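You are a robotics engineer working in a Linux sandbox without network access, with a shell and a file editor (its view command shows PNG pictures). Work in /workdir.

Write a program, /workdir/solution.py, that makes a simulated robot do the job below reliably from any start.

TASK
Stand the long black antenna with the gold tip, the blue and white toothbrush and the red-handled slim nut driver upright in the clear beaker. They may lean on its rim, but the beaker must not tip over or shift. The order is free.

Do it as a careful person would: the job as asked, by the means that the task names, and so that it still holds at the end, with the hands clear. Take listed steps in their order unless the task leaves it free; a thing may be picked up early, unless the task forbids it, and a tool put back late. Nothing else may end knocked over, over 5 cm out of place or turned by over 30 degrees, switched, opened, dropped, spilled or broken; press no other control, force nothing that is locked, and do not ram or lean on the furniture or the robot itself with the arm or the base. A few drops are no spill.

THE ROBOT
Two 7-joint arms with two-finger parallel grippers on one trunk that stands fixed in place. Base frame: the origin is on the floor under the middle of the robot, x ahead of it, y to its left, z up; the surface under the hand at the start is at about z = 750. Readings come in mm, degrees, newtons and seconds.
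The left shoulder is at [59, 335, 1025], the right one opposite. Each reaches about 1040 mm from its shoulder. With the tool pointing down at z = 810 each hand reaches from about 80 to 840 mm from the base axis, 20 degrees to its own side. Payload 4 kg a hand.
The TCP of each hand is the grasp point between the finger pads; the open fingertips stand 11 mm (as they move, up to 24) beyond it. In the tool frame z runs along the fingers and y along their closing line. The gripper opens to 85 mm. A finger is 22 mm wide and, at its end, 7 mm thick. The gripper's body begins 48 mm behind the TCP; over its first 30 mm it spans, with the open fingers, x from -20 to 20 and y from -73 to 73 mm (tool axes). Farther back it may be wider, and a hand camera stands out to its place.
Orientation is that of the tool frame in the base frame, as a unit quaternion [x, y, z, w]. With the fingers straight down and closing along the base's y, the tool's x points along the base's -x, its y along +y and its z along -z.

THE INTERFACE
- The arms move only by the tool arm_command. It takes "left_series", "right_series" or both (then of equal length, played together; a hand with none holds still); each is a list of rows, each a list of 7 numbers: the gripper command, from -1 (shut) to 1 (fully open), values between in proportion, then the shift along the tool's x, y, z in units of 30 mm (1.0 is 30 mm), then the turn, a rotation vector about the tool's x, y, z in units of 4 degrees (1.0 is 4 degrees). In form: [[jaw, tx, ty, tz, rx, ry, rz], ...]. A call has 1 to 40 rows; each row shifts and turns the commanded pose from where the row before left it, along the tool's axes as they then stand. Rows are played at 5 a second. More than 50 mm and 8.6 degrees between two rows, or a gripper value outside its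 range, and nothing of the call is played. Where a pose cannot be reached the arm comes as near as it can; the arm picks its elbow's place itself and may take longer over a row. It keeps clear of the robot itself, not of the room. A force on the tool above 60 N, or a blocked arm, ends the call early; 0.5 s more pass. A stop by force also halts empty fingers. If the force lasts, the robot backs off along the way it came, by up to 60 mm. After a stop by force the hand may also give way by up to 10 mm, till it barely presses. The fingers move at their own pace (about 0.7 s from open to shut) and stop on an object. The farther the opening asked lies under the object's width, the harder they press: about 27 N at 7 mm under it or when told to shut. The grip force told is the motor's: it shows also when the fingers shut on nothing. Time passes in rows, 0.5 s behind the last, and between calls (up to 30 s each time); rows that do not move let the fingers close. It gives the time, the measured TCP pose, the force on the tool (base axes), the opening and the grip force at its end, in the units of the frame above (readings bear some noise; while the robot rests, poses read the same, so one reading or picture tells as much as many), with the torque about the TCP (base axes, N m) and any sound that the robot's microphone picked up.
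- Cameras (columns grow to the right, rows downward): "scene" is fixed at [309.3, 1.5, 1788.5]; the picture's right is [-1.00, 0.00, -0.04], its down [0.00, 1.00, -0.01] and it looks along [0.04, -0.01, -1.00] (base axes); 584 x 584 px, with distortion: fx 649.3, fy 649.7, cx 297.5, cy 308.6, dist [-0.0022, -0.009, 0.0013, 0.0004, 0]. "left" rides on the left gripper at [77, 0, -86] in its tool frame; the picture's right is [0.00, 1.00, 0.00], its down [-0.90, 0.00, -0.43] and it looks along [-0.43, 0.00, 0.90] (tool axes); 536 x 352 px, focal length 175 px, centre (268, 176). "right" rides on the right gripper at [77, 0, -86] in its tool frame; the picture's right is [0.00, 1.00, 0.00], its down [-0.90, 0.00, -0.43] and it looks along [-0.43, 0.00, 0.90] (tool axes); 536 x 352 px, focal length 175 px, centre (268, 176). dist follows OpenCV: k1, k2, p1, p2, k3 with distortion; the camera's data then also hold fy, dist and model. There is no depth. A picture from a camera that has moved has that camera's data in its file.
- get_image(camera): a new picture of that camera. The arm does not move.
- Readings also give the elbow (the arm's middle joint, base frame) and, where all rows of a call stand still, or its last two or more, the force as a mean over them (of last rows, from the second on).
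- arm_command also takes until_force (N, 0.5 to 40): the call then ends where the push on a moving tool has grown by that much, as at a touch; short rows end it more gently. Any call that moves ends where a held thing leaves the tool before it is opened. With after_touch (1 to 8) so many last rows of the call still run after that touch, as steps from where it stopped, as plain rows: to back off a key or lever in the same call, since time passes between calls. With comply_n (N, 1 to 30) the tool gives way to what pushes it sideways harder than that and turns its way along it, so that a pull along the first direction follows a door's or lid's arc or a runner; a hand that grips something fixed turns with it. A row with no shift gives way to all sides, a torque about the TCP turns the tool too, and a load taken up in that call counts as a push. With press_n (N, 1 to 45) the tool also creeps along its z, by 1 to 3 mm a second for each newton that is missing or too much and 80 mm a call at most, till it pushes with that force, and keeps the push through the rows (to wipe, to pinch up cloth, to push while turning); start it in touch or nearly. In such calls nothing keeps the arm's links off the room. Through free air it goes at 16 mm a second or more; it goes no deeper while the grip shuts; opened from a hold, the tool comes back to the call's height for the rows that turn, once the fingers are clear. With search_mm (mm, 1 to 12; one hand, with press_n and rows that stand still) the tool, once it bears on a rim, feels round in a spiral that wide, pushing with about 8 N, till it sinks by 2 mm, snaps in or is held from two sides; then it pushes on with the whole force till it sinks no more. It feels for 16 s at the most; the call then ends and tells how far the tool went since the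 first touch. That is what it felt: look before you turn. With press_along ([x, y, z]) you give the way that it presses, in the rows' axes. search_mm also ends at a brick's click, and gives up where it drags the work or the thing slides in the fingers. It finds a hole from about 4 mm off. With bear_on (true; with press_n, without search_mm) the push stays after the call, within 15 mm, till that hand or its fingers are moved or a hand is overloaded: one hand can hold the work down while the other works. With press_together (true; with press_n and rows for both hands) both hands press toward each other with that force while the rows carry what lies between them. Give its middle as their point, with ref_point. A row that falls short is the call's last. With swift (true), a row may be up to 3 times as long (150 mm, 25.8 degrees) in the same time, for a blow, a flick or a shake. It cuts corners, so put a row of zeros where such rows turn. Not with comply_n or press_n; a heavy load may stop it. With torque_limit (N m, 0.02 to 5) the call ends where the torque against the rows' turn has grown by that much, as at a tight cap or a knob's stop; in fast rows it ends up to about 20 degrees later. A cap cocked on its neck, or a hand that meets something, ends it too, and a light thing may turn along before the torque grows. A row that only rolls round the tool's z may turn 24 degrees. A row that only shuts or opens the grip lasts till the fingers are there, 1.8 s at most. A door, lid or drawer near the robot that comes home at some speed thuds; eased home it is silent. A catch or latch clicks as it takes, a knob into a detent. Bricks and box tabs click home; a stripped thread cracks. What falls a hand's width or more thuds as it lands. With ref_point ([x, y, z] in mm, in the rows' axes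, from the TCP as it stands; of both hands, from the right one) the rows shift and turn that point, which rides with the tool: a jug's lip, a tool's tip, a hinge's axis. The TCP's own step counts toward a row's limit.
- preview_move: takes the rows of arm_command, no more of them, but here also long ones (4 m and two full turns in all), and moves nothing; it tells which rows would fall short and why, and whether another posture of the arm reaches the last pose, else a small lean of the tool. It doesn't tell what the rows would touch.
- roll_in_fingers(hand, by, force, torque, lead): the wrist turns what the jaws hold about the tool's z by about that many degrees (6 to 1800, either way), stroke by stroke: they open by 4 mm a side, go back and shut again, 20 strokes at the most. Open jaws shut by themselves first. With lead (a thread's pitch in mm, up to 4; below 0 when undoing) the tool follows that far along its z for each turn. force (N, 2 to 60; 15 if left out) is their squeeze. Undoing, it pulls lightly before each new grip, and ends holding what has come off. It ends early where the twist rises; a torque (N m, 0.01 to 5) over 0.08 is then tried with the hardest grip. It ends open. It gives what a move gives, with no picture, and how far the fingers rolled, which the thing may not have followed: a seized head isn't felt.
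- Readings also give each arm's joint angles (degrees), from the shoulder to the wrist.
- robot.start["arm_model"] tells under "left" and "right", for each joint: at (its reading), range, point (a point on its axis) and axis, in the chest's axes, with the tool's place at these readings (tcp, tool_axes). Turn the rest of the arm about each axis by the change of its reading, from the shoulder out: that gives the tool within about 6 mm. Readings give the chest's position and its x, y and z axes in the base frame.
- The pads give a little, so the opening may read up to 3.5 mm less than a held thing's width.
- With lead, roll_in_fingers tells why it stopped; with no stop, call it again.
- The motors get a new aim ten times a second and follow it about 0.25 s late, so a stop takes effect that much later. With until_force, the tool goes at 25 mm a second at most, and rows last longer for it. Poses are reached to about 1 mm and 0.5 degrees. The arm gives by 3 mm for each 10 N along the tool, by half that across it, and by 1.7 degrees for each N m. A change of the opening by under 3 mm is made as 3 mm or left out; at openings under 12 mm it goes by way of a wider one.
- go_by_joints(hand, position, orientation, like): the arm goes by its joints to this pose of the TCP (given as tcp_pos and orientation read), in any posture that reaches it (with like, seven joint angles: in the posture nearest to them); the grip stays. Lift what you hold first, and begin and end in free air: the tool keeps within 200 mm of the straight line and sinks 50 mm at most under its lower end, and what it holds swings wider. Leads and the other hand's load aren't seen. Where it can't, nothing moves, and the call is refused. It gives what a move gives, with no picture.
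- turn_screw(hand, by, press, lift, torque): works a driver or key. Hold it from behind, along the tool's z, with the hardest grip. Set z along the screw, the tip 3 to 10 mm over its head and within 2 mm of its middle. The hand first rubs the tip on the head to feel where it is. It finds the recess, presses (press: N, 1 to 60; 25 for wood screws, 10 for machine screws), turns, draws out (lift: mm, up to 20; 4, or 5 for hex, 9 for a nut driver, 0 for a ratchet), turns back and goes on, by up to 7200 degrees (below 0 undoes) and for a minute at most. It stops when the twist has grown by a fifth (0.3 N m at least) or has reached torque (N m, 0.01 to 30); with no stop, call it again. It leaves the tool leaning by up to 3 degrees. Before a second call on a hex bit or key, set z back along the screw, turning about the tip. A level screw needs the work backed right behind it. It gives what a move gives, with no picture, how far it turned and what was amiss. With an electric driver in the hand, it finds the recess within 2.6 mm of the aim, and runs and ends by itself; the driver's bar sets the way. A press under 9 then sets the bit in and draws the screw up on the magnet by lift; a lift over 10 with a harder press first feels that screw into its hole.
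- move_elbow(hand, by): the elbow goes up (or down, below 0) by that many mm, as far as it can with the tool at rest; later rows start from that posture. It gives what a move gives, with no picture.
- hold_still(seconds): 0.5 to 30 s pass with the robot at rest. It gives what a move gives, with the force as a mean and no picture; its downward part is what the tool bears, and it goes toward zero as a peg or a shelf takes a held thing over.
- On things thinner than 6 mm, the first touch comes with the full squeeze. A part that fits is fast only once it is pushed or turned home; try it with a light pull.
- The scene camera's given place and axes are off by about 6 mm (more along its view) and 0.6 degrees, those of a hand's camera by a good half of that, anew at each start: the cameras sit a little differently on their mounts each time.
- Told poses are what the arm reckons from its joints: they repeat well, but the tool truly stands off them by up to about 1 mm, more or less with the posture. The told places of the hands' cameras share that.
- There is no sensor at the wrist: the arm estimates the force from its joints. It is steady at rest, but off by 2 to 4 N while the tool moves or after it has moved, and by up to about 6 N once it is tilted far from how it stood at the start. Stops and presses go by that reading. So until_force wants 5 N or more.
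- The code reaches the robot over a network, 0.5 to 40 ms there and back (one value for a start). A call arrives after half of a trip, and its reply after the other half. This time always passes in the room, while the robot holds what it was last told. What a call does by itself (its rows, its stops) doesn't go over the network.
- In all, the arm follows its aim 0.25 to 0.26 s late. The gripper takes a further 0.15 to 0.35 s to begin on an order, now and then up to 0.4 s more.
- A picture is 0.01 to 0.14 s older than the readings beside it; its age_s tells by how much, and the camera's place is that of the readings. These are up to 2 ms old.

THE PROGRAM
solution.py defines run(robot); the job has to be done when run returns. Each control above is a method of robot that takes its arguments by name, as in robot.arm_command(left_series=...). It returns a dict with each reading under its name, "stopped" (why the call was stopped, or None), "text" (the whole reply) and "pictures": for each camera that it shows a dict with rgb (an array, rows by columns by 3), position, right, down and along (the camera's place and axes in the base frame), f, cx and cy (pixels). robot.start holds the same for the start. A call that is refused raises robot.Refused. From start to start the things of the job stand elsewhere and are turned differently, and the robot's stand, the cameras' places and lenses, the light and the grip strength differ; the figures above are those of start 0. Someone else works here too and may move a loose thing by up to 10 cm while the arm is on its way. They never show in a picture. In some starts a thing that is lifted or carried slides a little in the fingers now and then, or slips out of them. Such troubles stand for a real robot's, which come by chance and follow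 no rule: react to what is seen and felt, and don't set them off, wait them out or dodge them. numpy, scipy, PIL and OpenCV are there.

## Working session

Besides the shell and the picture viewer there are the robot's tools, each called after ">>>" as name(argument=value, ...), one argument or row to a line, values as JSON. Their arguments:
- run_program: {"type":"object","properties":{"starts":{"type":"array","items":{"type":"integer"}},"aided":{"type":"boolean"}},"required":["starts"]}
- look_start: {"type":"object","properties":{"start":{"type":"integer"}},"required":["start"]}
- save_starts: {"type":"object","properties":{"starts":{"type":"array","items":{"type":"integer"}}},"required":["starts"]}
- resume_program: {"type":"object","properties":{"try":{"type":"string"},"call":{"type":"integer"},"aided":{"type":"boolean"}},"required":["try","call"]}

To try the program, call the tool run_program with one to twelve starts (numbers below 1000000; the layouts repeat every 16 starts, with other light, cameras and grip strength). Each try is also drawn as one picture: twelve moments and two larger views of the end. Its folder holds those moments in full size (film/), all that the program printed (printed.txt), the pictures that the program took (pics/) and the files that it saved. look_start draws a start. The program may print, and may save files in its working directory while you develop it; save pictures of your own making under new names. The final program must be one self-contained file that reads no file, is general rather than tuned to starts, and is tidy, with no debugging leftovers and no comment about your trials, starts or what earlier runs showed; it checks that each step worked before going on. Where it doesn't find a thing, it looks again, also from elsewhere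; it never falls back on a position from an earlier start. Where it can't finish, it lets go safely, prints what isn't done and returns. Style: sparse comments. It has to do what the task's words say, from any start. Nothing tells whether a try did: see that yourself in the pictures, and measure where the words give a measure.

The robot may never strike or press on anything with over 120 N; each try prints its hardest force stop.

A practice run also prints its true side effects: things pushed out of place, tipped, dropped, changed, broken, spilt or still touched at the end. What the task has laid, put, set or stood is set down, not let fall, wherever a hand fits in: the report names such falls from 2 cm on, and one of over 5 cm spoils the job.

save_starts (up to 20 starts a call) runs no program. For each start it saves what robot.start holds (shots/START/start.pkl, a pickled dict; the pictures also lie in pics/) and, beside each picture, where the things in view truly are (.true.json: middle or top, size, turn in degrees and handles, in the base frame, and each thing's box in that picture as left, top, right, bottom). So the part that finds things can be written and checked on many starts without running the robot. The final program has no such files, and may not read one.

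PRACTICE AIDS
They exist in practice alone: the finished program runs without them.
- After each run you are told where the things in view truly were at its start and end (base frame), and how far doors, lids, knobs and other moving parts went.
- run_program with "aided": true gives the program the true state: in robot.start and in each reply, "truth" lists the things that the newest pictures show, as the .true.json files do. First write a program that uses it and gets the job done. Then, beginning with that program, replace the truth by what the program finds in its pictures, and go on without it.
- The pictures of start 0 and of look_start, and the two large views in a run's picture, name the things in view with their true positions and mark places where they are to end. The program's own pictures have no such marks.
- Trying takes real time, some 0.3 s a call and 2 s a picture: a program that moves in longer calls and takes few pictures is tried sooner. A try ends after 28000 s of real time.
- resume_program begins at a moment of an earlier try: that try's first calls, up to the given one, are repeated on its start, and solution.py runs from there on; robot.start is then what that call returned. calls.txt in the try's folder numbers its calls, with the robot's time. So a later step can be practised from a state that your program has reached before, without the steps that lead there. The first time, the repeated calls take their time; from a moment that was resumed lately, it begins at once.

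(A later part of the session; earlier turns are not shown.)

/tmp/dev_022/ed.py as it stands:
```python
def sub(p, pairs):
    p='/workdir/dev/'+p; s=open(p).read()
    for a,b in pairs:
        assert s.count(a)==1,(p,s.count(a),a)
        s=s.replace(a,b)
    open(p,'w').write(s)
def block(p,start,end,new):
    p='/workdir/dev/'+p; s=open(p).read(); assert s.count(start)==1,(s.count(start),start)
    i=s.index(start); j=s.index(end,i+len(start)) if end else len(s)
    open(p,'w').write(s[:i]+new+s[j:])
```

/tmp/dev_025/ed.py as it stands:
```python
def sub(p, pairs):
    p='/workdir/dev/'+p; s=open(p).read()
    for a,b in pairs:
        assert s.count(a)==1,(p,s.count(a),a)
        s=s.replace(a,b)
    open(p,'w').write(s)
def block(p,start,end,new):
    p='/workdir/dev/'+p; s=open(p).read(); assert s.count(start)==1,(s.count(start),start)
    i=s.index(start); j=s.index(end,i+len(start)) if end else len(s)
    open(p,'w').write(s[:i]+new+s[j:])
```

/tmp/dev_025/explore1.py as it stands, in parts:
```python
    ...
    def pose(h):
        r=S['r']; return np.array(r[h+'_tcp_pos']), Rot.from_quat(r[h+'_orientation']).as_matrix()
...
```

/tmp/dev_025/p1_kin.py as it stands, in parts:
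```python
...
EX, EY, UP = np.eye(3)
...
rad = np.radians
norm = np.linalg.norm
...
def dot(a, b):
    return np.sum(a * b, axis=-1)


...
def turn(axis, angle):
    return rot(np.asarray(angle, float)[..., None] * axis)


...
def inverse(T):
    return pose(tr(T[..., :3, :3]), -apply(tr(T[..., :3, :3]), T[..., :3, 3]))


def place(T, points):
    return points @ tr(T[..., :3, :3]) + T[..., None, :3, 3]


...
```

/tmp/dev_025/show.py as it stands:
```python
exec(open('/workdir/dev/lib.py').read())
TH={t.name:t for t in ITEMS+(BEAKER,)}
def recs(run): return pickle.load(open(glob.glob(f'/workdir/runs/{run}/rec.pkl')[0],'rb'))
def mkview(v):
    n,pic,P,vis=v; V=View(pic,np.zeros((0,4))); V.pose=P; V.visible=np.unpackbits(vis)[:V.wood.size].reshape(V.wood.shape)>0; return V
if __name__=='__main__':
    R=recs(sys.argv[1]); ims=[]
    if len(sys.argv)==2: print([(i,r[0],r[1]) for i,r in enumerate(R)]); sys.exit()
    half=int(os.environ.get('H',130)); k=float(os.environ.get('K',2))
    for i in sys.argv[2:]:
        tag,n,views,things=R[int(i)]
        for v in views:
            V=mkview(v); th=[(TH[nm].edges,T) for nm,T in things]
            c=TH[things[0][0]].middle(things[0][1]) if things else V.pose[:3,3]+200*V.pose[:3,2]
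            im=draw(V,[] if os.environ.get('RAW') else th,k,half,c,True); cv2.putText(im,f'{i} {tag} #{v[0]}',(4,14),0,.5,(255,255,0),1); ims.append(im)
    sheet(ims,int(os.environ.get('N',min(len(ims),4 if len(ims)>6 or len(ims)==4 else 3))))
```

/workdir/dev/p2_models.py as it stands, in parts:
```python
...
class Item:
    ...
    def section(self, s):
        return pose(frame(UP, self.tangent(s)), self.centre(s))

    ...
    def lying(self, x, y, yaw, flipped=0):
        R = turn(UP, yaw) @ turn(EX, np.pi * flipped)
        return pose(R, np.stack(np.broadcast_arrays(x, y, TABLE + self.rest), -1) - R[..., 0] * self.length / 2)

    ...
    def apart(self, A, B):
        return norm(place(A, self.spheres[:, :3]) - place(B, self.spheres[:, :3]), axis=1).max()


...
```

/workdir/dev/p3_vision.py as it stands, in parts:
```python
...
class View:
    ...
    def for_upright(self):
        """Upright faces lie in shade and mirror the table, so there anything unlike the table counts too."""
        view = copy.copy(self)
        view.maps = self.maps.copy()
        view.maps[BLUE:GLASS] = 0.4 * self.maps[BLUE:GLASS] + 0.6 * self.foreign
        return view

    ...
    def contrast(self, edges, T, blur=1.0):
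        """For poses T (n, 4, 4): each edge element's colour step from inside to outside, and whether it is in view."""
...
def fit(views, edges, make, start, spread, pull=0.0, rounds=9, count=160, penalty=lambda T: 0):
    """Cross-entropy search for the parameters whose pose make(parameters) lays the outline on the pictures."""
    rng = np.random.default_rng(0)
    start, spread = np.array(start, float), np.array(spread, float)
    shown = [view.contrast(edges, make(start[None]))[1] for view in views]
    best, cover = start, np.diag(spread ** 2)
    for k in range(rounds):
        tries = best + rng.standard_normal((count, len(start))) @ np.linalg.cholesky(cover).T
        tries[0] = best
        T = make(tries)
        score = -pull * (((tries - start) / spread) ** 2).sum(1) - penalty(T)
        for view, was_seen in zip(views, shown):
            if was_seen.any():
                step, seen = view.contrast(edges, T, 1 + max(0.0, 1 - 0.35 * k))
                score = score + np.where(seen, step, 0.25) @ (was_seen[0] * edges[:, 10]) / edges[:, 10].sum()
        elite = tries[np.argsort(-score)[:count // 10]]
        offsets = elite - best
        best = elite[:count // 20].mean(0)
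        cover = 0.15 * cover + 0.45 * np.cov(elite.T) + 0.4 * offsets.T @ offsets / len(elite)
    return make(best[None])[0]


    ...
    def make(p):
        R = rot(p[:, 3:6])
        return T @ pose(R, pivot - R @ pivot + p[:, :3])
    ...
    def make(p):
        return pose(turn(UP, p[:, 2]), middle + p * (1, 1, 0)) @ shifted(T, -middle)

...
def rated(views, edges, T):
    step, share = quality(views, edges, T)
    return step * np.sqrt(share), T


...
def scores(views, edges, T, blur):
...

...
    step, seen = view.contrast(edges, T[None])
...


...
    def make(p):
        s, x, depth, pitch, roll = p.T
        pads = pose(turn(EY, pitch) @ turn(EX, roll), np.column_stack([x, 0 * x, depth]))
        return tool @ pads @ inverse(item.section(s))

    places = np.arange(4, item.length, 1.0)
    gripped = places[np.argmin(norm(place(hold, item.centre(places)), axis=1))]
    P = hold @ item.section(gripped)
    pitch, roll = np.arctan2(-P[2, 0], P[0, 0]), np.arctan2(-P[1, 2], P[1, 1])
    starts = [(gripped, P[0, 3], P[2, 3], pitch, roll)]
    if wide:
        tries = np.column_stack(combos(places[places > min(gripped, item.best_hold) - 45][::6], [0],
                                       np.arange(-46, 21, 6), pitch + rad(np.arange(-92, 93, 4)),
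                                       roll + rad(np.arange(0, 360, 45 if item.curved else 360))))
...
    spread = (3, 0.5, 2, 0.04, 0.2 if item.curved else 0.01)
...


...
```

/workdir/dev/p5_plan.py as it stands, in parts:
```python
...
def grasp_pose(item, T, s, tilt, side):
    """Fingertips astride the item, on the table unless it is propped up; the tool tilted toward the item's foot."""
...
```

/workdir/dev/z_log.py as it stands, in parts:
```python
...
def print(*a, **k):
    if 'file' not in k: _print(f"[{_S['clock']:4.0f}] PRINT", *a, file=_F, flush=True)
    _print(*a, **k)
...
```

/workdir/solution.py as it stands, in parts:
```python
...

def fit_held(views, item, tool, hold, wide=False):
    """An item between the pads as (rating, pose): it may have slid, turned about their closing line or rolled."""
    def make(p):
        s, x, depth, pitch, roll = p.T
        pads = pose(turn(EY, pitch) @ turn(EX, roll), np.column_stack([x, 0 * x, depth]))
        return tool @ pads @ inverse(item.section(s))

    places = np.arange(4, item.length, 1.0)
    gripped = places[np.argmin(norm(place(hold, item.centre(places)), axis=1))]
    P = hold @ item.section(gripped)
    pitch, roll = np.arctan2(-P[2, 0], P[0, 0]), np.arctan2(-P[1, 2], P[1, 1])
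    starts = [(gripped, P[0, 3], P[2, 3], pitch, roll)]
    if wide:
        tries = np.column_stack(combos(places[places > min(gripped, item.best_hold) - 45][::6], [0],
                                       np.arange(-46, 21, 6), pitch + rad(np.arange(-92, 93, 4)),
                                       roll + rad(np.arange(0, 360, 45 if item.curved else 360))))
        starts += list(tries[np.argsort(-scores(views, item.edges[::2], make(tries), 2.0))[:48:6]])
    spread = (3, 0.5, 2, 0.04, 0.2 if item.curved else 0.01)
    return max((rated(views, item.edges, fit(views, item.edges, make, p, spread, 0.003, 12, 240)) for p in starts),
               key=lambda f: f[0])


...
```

```bash
cd /workdir && python - <<'E'
exec(open('dev/ed.py').read())
sub('p3_vision.py',[
('''def fit_held(views, item, tool, hold, wide=False):
    """An item between the pads as (rating, pose): it may have slid, turned about their closing line or rolled."""
''','''def evidence(view, edges, T):
    """The colour step summed along the outline, by the length that each part of it has in the picture."""
    step, seen = view.contrast(edges, T[None])
    rays = place(T, edges[:, :3]) - view.pose[:3, 3]
    lengths = norm(np.cross(rays, edges[:, 3:6] @ T[:3, :3].T), axis=1) / dot(rays, rays)
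    return (seen[0] * (step[0] - 0.1)) @ (lengths * edges[:, 10])


def fit_held(view, item, tool, hold, wide=False):
    """The pose of an item between the pads: it may have slid, turned about their closing line or rolled."""
'''),
('''        starts += list(tries[np.argsort(-scores(views, item.edges[::2], make(tries), 2.0))[:48:6]])
''','''        T = make(tries)
        best = np.argsort(-scores([view], item.edges[::2], T, 2.0))[:600]
        starts += sorted(tries[best], key=lambda p: -evidence(view, item.edges, make(p[None])[0]))[:24:4]
'''),
('''    return max((rated(views, item.edges, fit(views, item.edges, make, p, spread, 0.003, 12, 240)) for p in starts),
               key=lambda f: f[0])
''','''    found = [fit([view], item.edges, make, p, spread, 0.003, 12, 240) for p in starts]
    return max(found, key=lambda T: evidence(view, item.edges, T))
''')])
sub('p3_vision.py',[('''        T = make(tries)
        best = np.argsort(-scores([view], item.edges[::2], T, 2.0))[:600]
''','''        best = np.argsort(-scores([view], item.edges[::2], make(tries), 2.0))[:600]
''')])
E
cat > /tmp/m6.py <<'E'
__name__='x'
exec(open('/workdir/dev/show.py').read())
def nominal(item):
    L=item.lying(0,0,0.0); return inverse(grasp_pose(item,L,item.best_hold,0.0,1))@L
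def moved(item,hold,ds,pitch):
    s=item.best_hold; return pose(turn(EY,rad(pitch)),0*UP)@hold@item.section(s)@inverse(item.section(s-ds))
part=int(sys.argv[1])
for run in sorted(glob.glob('/workdir/runs/025_*')+glob.glob('/workdir/runs/030_*'))[part::2]:
    name=run.split('/')[-1]; R=recs(name); ns=set(); count={}
    for tag,n,views,things in R:
        if tag!='held' or n in ns: continue
        ns.add(n); item,T=TH[things[0][0]],things[0][1]
        if T[2,3]<830 or (name=='030_start5067' and 122<n<160): continue
        V=mkview(views[0]).for_upright(); hold=nominal(item); tool=T@inverse(hold); out=[]
        for ds,pitch in ((0,0),(22,0),(45,0),(0,12)):
            h=moved(item,hold,ds,pitch)
            A=fit_held(V,item,tool,h); B=fit_held(V,item,tool,h,True)
            out.append((rated([V],item.edges,A)[0],rated([V],item.edges,B)[0],evidence(V,item.edges,A)*100,evidence(V,item.edges,B)*100,item.apart(A,T),item.apart(B,T)))
        print(name,n,item.name[:3],*np.round(np.ravel(out),2),flush=True)
E
export OMP_NUM_THREADS=1; timeout 570 bash -c '(python /tmp/m6.py 0 > /tmp/a.txt & python /tmp/m6.py 1 > /tmp/b.txt; wait)'; cat /tmp/a.txt /tmp/b.txt | wc -l
```

```text
155
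```

```bash
cd /workdir; ls dev; wc -l dev/p*.py; cat /tmp/m6.py; wc -l /tmp/a.txt /tmp/b.txt
```

```text
brief.sh
ed.py
exp2.py
exp3.py
exp4.py
exp5.py
exp6.py
exp7.py
explore1.py
geo.py
lib.py
mounts.pkl
old_job_v1.txt
p1_kin.py
p2_models.py
p3_vision.py
p4_motion.py
p5_plan.py
p6_job.py
show.py
z_log.py
  226 dev/p1_kin.py
  119 dev/p2_models.py
  395 dev/p3_vision.py
  223 dev/p4_motion.py
  339 dev/p5_plan.py
  474 dev/p6_job.py
 1776 total
__name__='x'
exec(open('/workdir/dev/show.py').read())
def nominal(item):
    L=item.lying(0,0,0.0); return inverse(grasp_pose(item,L,item.best_hold,0.0,1))@L
def moved(item,hold,ds,pitch):
    s=item.best_hold; return pose(turn(EY,rad(pitch)),0*UP)@hold@item.section(s)@inverse(item.section(s-ds))
part=int(sys.argv[1])
for run in sorted(glob.glob('/workdir/runs/025_*')+glob.glob('/workdir/runs/030_*'))[part::2]:
    name=run.split('/')[-1]; R=recs(name); ns=set(); count={}
    for tag,n,views,things in R:
        if tag!='held' or n in ns: continue
        ns.add(n); item,T=TH[things[0][0]],things[0][1]
        if T[2,3]<830 or (name=='030_start5067' and 122<n<160): continue
        V=mkview(views[0]).for_upright(); hold=nominal(item); tool=T@inverse(hold); out=[]
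        for ds,pitch in ((0,0),(22,0),(45,0),(0,12)):
            h=moved(item,hold,ds,pitch)
            A=fit_held(V,item,tool,h); B=fit_held(V,item,tool,h,True)
            out.append((rated([V],item.edges,A)[0],rated([V],item.edges,B)[0],evidence(V,item.edges,A)*100,evidence(V,item.edges,B)*100,item.apart(A,T),item.apart(B,T)))
        print(name,n,item.name[:3],*np.round(np.ravel(out),2),flush=True)
   76 /tmp/a.txt
   79 /tmp/b.txt
  155 total
```

```bash
cd /workdir; cat dev/p3_vision.py
```

```text
# ---------------------------------------------------------------- seeing

BEAKER_SEEN, UPRIGHT_SEEN = 0.2, 0.2


class View:
    """One picture as maps of how red, blue, dark, pale and glassy each pixel is, with the robot masked out."""

    def __init__(self, picture, hidden, mount=np.eye(4)):
        self.picture = picture
        self.told = pose(np.array([picture[k] for k in ("right", "down", "along")]).T, picture["position"])
        self.pose = self.told @ mount
        self.f = picture["f"]
        v, u = np.mgrid[1:picture["rgb"].shape[0]:3, 1:picture["rgb"].shape[1]:3]
        self.rays = unit(np.stack([(u - picture["cx"]) / self.f, (v - picture["cy"]) / self.f, 1 + 0 * u], -1))
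        rgb = self.balanced(cv2.GaussianBlur(picture["rgb"].astype(np.float32), (0, 0), 0.5))
        r, g, b = np.moveaxis(rgb, -1, 0)
        total, bright, tint = r + g + b + 30, rgb.max(-1), b / (r + 10)
        lit = np.clip((bright - 60) / 40, 0, 1)
        self.maps = np.clip(np.stack([np.minimum(r - 2 * g + b, 1.2 * (r - b)) / total / 0.45,
                                      ((b - r) / total + 0.12) / 0.3,
                                      (185 - bright) / 115,
                                      (tint - 0.35) / 0.45 * lit,
                                      (tint - 0.22) / 0.5 * lit]), 0, 1)
        self.wood = (np.abs(g / (r + 1) - 0.7) < 0.13) & (tint < 0.6) & (bright > 95)
        self.foreign = np.clip(np.maximum(205 - r, b - 85) / 90, 0, 1)
        self.visible = ~self.covered(hidden)

    def balanced(self, rgb):
        """The picture with clipped red restored, scaled so that the bare table has the same colour in every camera."""
        r, g, b = np.moveaxis(rgb, -1, 0)
        r += np.clip((r - 240) / 10, 0, 1) * np.maximum(0, g + 0.75 * (g - b) - r)
        eye, rays = self.pose[:3, 3], self.rays @ self.pose[:3, :3].T
        ahead = eye[0] + rays[..., 0] * (TABLE - eye[2]) / np.minimum(rays[..., 2], -1e-3)
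        yellowish = (r > 0.8 * g) & (r < 2.2 * g) & (np.minimum(r, g) > 1.25 * b) & (r > 80)
        wood = rgb[1::3, 1::3][yellowish[1::3, 1::3] & (ahead > 230) & (ahead < 900)]
        return rgb * ((215, 150, 65) / np.median(wood, 0)).astype(np.float32) if len(wood) > 50 else rgb

    def for_upright(self):
        """Upright faces lie in shade and mirror the table, so there anything unlike the table counts too."""
        view = copy.copy(self)
        view.maps = self.maps.copy()
        view.maps[BLUE:GLASS] = 0.4 * self.maps[BLUE:GLASS] + 0.6 * self.foreign
        return view

    def without(self, spheres):
        view = copy.copy(self)
        view.visible = self.visible & ~self.covered(spheres)
        return view

    def trued(self, seen, true):
        """The view turned about its eye, so that what appeared at `seen` lies at `true`."""
        view, eye = copy.copy(self), self.pose[:3, 3]
        view.pose = pose(rot(np.cross(unit(seen - eye), unit(true - eye))) @ self.pose[:3, :3], eye)
        return view

    def covered(self, spheres):
        centres = place(inverse(self.pose), spheres[:, :3])
        far = norm(centres, axis=1) > spheres[:, 3] + 20
        hit = in_line(self.rays, centres[far], spheres[far, 3])
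        return cv2.resize(hit.astype(np.uint8), self.wood.shape[::-1], interpolation=cv2.INTER_NEAREST) > 0

    def pixels(self, local):
        depth = np.maximum(local[..., 2], 1.0)
        x, y = local[..., 0] / depth, local[..., 1] / depth
        if "dist" in self.picture:
            k1, k2, p1, p2, k3 = self.picture["dist"]
            r2 = np.minimum(x * x + y * y, 1.0)
            s = 1 + r2 * (k1 + r2 * (k2 + r2 * k3))
            x, y = x * s + 2 * p1 * x * y + p2 * (r2 + 2 * x * x), y * s + p1 * (r2 + 2 * y * y) + 2 * p2 * x * y
        return self.picture["cx"] - 0.5 + self.f * x, self.picture["cy"] - 0.5 + self.picture.get("fy", self.f) * y

    def sample(self, image, u, v):
        u, v = (np.clip(c, -9, 2000).astype(np.float32) for c in (u, v))
        shape = (-1, u.shape[-1])
        return cv2.remap(image, u.reshape(shape), v.reshape(shape), cv2.INTER_LINEAR).reshape(u.shape)

    def sees(self, u, v):
        return self.sample(self.visible.astype(np.float32), u, v) > 0.99

    def on_plane(self, image, points):
        u, v = self.pixels(place(inverse(self.pose), points))
        return self.sample(image.astype(np.float32), u, v), self.sees(u, v)

    def contrast(self, edges, T, blur=1.0):
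        """For poses T (n, 4, 4): each edge element's colour step from inside to outside, and whether it is in view."""
        T = inverse(self.pose) @ T
        centre, along = place(T, edges[:, :3]), edges[:, 3:6] @ tr(T[:, :3, :3])
        side, wide, tall, colour, _, depth = edges[:, 6:].T
        ray = unit(centre)
        across = unit(np.cross(along, ray))
        end = (side == 0)[:, None]
        normal = np.where(end, np.cross(ray, across), across * side[:, None])
        upness = np.minimum(dot(across, T[:, None, :3, 2]) ** 2, 1)
        radius = np.where(side == 0, wide, np.sqrt(wide ** 2 * (1 - upness) + tall ** 2 * upness))
        facing = -unit(ray - along * dot(ray, along)[..., None])
        edge = centre + normal * radius[..., None] + facing * (tall * (side == 0))[:, None]
        (u, v), (u1, v1) = self.pixels(edge), self.pixels(edge + normal)
        scale = np.maximum(np.hypot(u1 - u, v1 - v), 1e-3)
        steps = np.maximum(blur * np.array([-2.2, -0.8, 0.8, 2.2])[:, None, None], -depth * scale)
        u, v = u + steps * (u1 - u) / scale, v + steps * (v1 - v) / scale
        seen = self.sees(u[1:3], v[1:3]).all(0) & (centre[..., 2] > 25)
        values = np.zeros(u.shape, np.float32)
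        for c in np.unique(colour):
            values[..., colour == c] = self.sample(self.maps[int(c)], u[..., colour == c], v[..., colour == c])
        step = (values[0] + values[1] - values[2] - values[3]) / 2
        return np.where(colour == GLASS, np.clip(step * 4, -0.5, 1), step), seen


def quality(views, edges, T):
    """The mean colour step over the outline that is in view, and the largest share of it in one view."""
    total = weight = share = 0
    for view in views:
        step, seen = view.contrast(edges, T[None])
        w = seen[0] * edges[:, 10]
        total, weight, share = total + w @ step[0], weight + w.sum(), max(share, w.sum() / edges[:, 10].sum())
    return total / max(weight, 1e-6), share


def fit(views, edges, make, start, spread, pull=0.0, rounds=9, count=160, penalty=lambda T: 0):
    """Cross-entropy search for the parameters whose pose make(parameters) lays the outline on the pictures."""
    rng = np.random.default_rng(0)
    start, spread = np.array(start, float), np.array(spread, float)
    shown = [view.contrast(edges, make(start[None]))[1] for view in views]
    best, cover = start, np.diag(spread ** 2)
    for k in range(rounds):
        tries = best + rng.standard_normal((count, len(start))) @ np.linalg.cholesky(cover).T
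        tries[0] = best
        T = make(tries)
        score = -pull * (((tries - start) / spread) ** 2).sum(1) - penalty(T)
        for view, was_seen in zip(views, shown):
            if was_seen.any():
                step, seen = view.contrast(edges, T, 1 + max(0.0, 1 - 0.35 * k))
                score = score + np.where(seen, step, 0.25) @ (was_seen[0] * edges[:, 10]) / edges[:, 10].sum()
        elite = tries[np.argsort(-score)[:count // 10]]
        offsets = elite - best
        best = elite[:count // 20].mean(0)
        cover = 0.15 * cover + 0.45 * np.cov(elite.T) + 0.4 * offsets.T @ offsets / len(elite)
    return make(best[None])[0]


def nudged(T, pivot):
    """Parameters (shift, turn about the pivot), both in T's own axes, to poses."""
    def make(p):
        R = rot(p[:, 3:6])
        return T @ pose(R, pivot - R @ pivot + p[:, :3])
    return make


def fit_mount(views, tool):
    """How a hand's camera sits on its mount, from where the open fingertips appear in its pictures."""
    nominal = inverse(views[-1].told) @ tool
    middle = place(nominal, np.zeros((1, 3)))[0]
    bare = View(views[0].picture, NOTHING)
    bare.pose, bare.maps = np.eye(4), np.min([v.maps for v in views], 0)
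    seen = nominal
    for spread in ([3, 3, 3, 0.001, 0.001, 0.006], [1, 1, 1, 0.001, 0.001, 0.006]):
        shift = nudged(np.eye(4), middle)
        seen = fit([bare], FINGERTIP_EDGES, lambda p, T=seen: shift(p) @ T, np.zeros(6), spread, 0.002, 12, 400)
    return nominal @ inverse(seen), quality([bare], FINGERTIP_EDGES, seen)[0]


def fit_lying(views, item, T, spread=3.0):
    """The pose after a shift and a turn on the table."""
    middle = item.middle(T)

    def make(p):
        return pose(turn(UP, p[:, 2]), middle + p * (1, 1, 0)) @ shifted(T, -middle)

    return fit(views, item.edges, make, np.zeros(3), (spread, spread, spread / 70))


def beaker_pose(xy):
    xy = np.asarray(xy, float)[..., :2]
    return pose(np.eye(3), np.concatenate([xy, np.full(xy.shape[:-1] + (1,), TABLE)], -1))


def fit_beaker(views, T, spread=3.0):
    return fit(views, BEAKER.edges, beaker_pose, T[:2, 3], (spread, spread), rounds=8, count=100)


def table_grid(cell, z, bounds=(130, 900, -700, 600)):
    x, y = np.meshgrid(np.arange(bounds[0], bounds[1], cell), np.arange(bounds[2], bounds[3], cell), indexing="ij")
    return np.stack([x, y, np.full(x.shape, TABLE + z)], -1)


def peaks(score, count, apart):
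    score, found = score.copy(), []
    for _ in range(count):
        i, j = np.unravel_index(np.argmax(score), score.shape)
        found.append((i, j))
        score[max(0, i - apart):i + apart, max(0, j - apart):j + apart] = -np.inf
    return found


def search_lying(view, item, count=3):
    """Likely poses of a lying item in one picture as (rating, pose), from its outline swept over the table."""
    cell, half = 2.5, 46
    grid = table_grid(cell, item.rest)
    image, seen = view.on_plane(view.maps[item.colour], grid)
    narrow = cv2.morphologyEx(image, cv2.MORPH_TOPHAT, cv2.getStructuringElement(cv2.MORPH_ELLIPSE, (13, 13)))
    ridge = np.where(seen, narrow - cv2.blur(narrow, (11, 11)), 0).astype(np.float32)
    edges = item.edges[(item.edges[:, 9] == item.colour) & (item.edges[:, 6] == 1)]
    s = np.arange(edges[0, 0] - 4, edges[-1, 0] + 4, 1.0)
    yaws, flips = combos(rad(np.arange(0, 360, 5)), [0, 1] if item.curved else [0])
    best, which = np.full(image.shape, -1.0), np.zeros(image.shape, int)
    for k, (yaw, flip) in enumerate(zip(yaws, flips)):
        cells = np.round(place(item.lying(0, 0, yaw, flip), item.centre(s))[:, :2] / cell).astype(int) + half
        kernel = np.zeros((2 * half + 1, 2 * half + 1), np.float32)
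        np.add.at(kernel, tuple(cells.T), 1 / len(s))
        score = cv2.filter2D(ridge, -1, kernel, borderType=cv2.BORDER_CONSTANT)
        which[score > best] = k
        best = np.maximum(best, score)
    found = []
    for i, j in peaks(best, count, 30):
        T = item.lying(*grid[i, j, :2], yaws[which[i, j]], flips[which[i, j]])
        found.append(max((rated([view], item.edges, fit_lying([view], item, guess, 4))
                          for guess in (T, reversed_guess(item, T))), key=lambda f: f[0]))
    return found


def reversed_guess(item, T):
    """The pose with the item's coloured part in the same place, end for end."""
    s = item.edges[item.edges[:, 9] == item.colour, 0]
    a, b = item.centre([s.min(), s.max()])
    axis = np.cross(UP, unit(b - a)) if item.curved else UP
    return nudged(T, (a + b) / 2)(np.r_[0, 0, 0, axis * np.pi][None])[0]


def rated(views, edges, T):
    step, share = quality(views, edges, T)
    return step * np.sqrt(share), T


def search_beaker(view, count=6):
    cell = 2.0
    score = 0
    for z, rings in ((FLOOR_Z, ((10, 0.3), (23.5, 0.7), (30.5, -1))), (RIM_Z, ((32.7, 1), (28, -0.5), (37, -0.5)))):
        grid = table_grid(cell, z)
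        image, seen = view.on_plane(view.maps[GLASS], grid)
        radius = cell * np.hypot(*np.mgrid[-22:23, -22:23])
        kernel = sum(w * (k := np.exp(-(radius - r) ** 2 / 3)) / k.sum() for r, w in rings)
        score = score + cv2.filter2D(np.where(seen, np.minimum(image, 0.6), 0.2).astype(np.float32), -1, kernel)
    return [rated([view], BEAKER.edges, fit_beaker([view], beaker_pose(grid[i, j]))) for i, j in peaks(score, count, 15)]


def search(view, thing):
    return search_beaker(view) if thing is BEAKER else search_lying(view, thing)


def refit(views, thing, T, spread=3.0):
    return fit_beaker(views, T, spread) if thing is BEAKER else fit_lying(views, thing, T, spread)


def leads(views, thing):
    """Where on the table the thing may be, best first, by how well all the views agree."""
    ranked = []
    for _, T in sorted((lead for view in views for lead in search(view, thing)), key=lambda lead: -lead[0]):
        T = refit(views, thing, T, 5)
        if all(norm(thing.middle(T) - thing.middle(seen)) > 25 for _, seen in ranked):
            step, share = np.transpose([quality([v], thing.edges, refit([v], thing, T, 5)) for v in views])
            ranked.append((step @ share / (share.sum() + 0.4), T))
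    return sorted(ranked, key=lambda lead: -lead[0])


def evenness(view, thing, T):
    """The colour step along the weakest part of the thing's main outline."""
    step, seen = view.contrast(thing.edges, T[None])
    main = seen[0] & (thing.edges[:, 10] >= 0.7)
    return np.quantile(step[0, main], 0.15) if main.sum() > 8 else 0.0


def presence(views, item, T, rating):
    """How sure it is that an item fitted behind the glass is there: by its outline, and its colour in the best view.

    Colour that is better explained by such an item lying on the table does not count."""
    for _, lead in leads(views, item):
        if agreement(views, item.edges, lead) > rating + 0.08:
            views = [view.without(grown(place_spheres(lead, item.spheres), 3)) for view in views]
            break
    band = place(T, item.edges[item.edges[:, 9] == item.colour, :3])
    band = band[band[:, 2] > min(TABLE + 40, band[:, 2].mean())]
    return rating + max(np.quantile(np.prod(v.on_plane(v.maps[item.colour], band), 0), 0.6) for v in views) / 4


def scores(views, edges, T, blur):
    total = np.zeros(len(T))
    for view in views:
        for i in range(0, len(T), 1000):
            step, seen = view.contrast(edges, T[i:i + 1000], blur)
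            total[i:i + 1000] += np.where(seen, step, 0.1) @ edges[:, 10]
    return total


def agreement(views, edges, T):
    """The colour step over the whole outline, mostly by the view that shows it worst; hidden parts count little."""
    steps = [scores([view], edges, T[None], 1.0)[0] / edges[:, 10].sum() for view in views]
    return (np.mean(steps) + min(steps)) / 2


def fit_resting(views, item, flat):
    """The pose of an item that may be propped up on something, as (rating, pose), from its flat fit in the first view."""
    ends = item.centre([0, item.length])
    chord = pose(frame(ends[1] - ends[0], UP), ends.mean(0))

    def make(p):
        a, b = p[:, :3], p[:, 3:6]
        return pose(frame(b - a, UP) @ turn(UP, p[:, 6]), (a + b) / 2) @ inverse(chord)

    def sunk(T):
        return short_of(lowest(place_spheres(T, item.spheres)), TABLE - 4, 12)

    found, asides, heights = [], np.arange(-15, 16, 5) if item.curved else (-4, 0, 4), np.arange(0, 57, 8)
    for guess in (flat, reversed_guess(item, flat)):
        *offsets, roll = combos(asides, heights, asides, heights, rad(np.arange(0, 360, 45 if item.curved else 180)))
        tries = []
        for end, aside, height in zip(place(guess, ends), offsets[::2], offsets[1::2]):
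            sight = views[0].pose[:3, 3] - end
            tries.append(end + aside[:, None] * guess[:3, 1] + height[:, None] * sight / sight[2])
        tries = np.column_stack(tries + [roll])
        order = np.argsort(sunk(make(tries)) * 40 - scores(views, item.edges, make(tries), 2.0))
        spread = [4] * 6 + [0.3 if item.curved else 0.1]
        found += [fit(views, item.edges, make, p, spread, 0.001, 14, 300, sunk) for p in tries[order[:12:4]]]
    return max(((agreement(views, item.edges, T), T) for T in found), key=lambda f: f[0])


def evidence(view, edges, T):
    """The colour step summed along the outline, by the length that each part of it has in the picture."""
    step, seen = view.contrast(edges, T[None])
    rays = place(T, edges[:, :3]) - view.pose[:3, 3]
    lengths = norm(np.cross(rays, edges[:, 3:6] @ T[:3, :3].T), axis=1) / dot(rays, rays)
    return (seen[0] * (step[0] - 0.1)) @ (lengths * edges[:, 10])


def fit_held(view, item, tool, hold, wide=False):
    """The pose of an item between the pads: it may have slid, turned about their closing line or rolled."""
    def make(p):
        s, x, depth, pitch, roll = p.T
        pads = pose(turn(EY, pitch) @ turn(EX, roll), np.column_stack([x, 0 * x, depth]))
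        return tool @ pads @ inverse(item.section(s))

    places = np.arange(4, item.length, 1.0)
    gripped = places[np.argmin(norm(place(hold, item.centre(places)), axis=1))]
    P = hold @ item.section(gripped)
    pitch, roll = np.arctan2(-P[2, 0], P[0, 0]), np.arctan2(-P[1, 2], P[1, 1])
    starts = [(gripped, P[0, 3], P[2, 3], pitch, roll)]
    if wide:
        tries = np.column_stack(combos(places[places > min(gripped, item.best_hold) - 45][::6], [0],
                                       np.arange(-46, 21, 6), pitch + rad(np.arange(-92, 93, 4)),
                                       roll + rad(np.arange(0, 360, 45 if item.curved else 360))))
        best = np.argsort(-scores([view], item.edges[::2], make(tries), 2.0))[:600]
        starts += sorted(tries[best], key=lambda p: -evidence(view, item.edges, make(p[None])[0]))[:24:4]
    spread = (3, 0.5, 2, 0.04, 0.2 if item.curved else 0.01)
    found = [fit([view], item.edges, make, p, spread, 0.003, 12, 240) for p in starts]
    return max(found, key=lambda T: evidence(view, item.edges, T))


def fit_standing(views, item, beaker, guess=None):
    """The pose of an item that stands in the beaker, near a guess or anywhere in it, as (rating, pose in the beaker)."""
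    def make(p):
        return beaker @ standing_pose(item, p[:, :2], np.hypot(p[:, 2], p[:, 3]), np.arctan2(p[:, 3], p[:, 2]), p[:, 4])

    def through_wall(T):
        return short_of(wall_gap(item, inverse(beaker) @ T), -3, 12)

    if guess is None:
        x, y, way = combos(*[np.arange(-21, 22, 7.0)] * 2, rad(np.arange(0, 360, 6)))
        inside = np.hypot(x, y) < FLOOR_RADIUS - 3
        foot, way = np.column_stack([x, y])[inside], way[inside]
        lean = lean_to_rim(item, foot, way, 0 * way, 0)
        rolls = rad(np.arange(0, 360, 45)) if item.curved else [-np.pi / 2]
        tries = [np.column_stack([foot, heading(way)[:, :2] * (share * lean)[:, None], 0 * way + roll])
                 for roll in rolls for share in ([1] if item.curved else [1, 0.6, 0.1])]
        order = np.argsort(-np.concatenate([scores(views, item.edges, make(p), 2.0) for p in tries]))
        starts = np.vstack(tries)[order[:24:4]]
    else:
        axis = guess[:3, 0]
        lean, way = np.arccos(axis[2]), np.arctan2(axis[1], axis[0])
        foot = place(guess, item.spheres[:1, :3])[0, :2]
        side = standing_pose(item, foot, lean, way, 0.0)[:3, :3].T @ guess[:3, 1]
        starts = [np.r_[foot, heading(way)[:2] * lean, np.arctan2(side[2], side[1])]]
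    spread = (3, 3, 0.04, 0.04, 0.3 if item.curved else 0.1)
    found = [fit(views, item.edges, make, p, spread, 0.001, 12, 240, through_wall) for p in starts]
    rating, T = max(((agreement(views, item.edges, T) - through_wall(T), T) for T in found), key=lambda f: f[0])
    return rating, inverse(beaker) @ T


def has_moved(view, item, beaker, T):
    """Whether one view clearly shows a standing item elsewhere than at T."""
    rating, seen = max((fit_standing([view], item, beaker, guess) for guess in (T, None)), key=lambda f: f[0])
    old, new = (place(beaker @ P, item.spheres[:, :3]) - view.pose[:3, 3] for P in (T, seen))
    aside = norm(np.cross(unit(old), new), axis=1).max()
    return aside > 16 and rating > agreement([view], item.edges, beaker @ T) + 0.25
```

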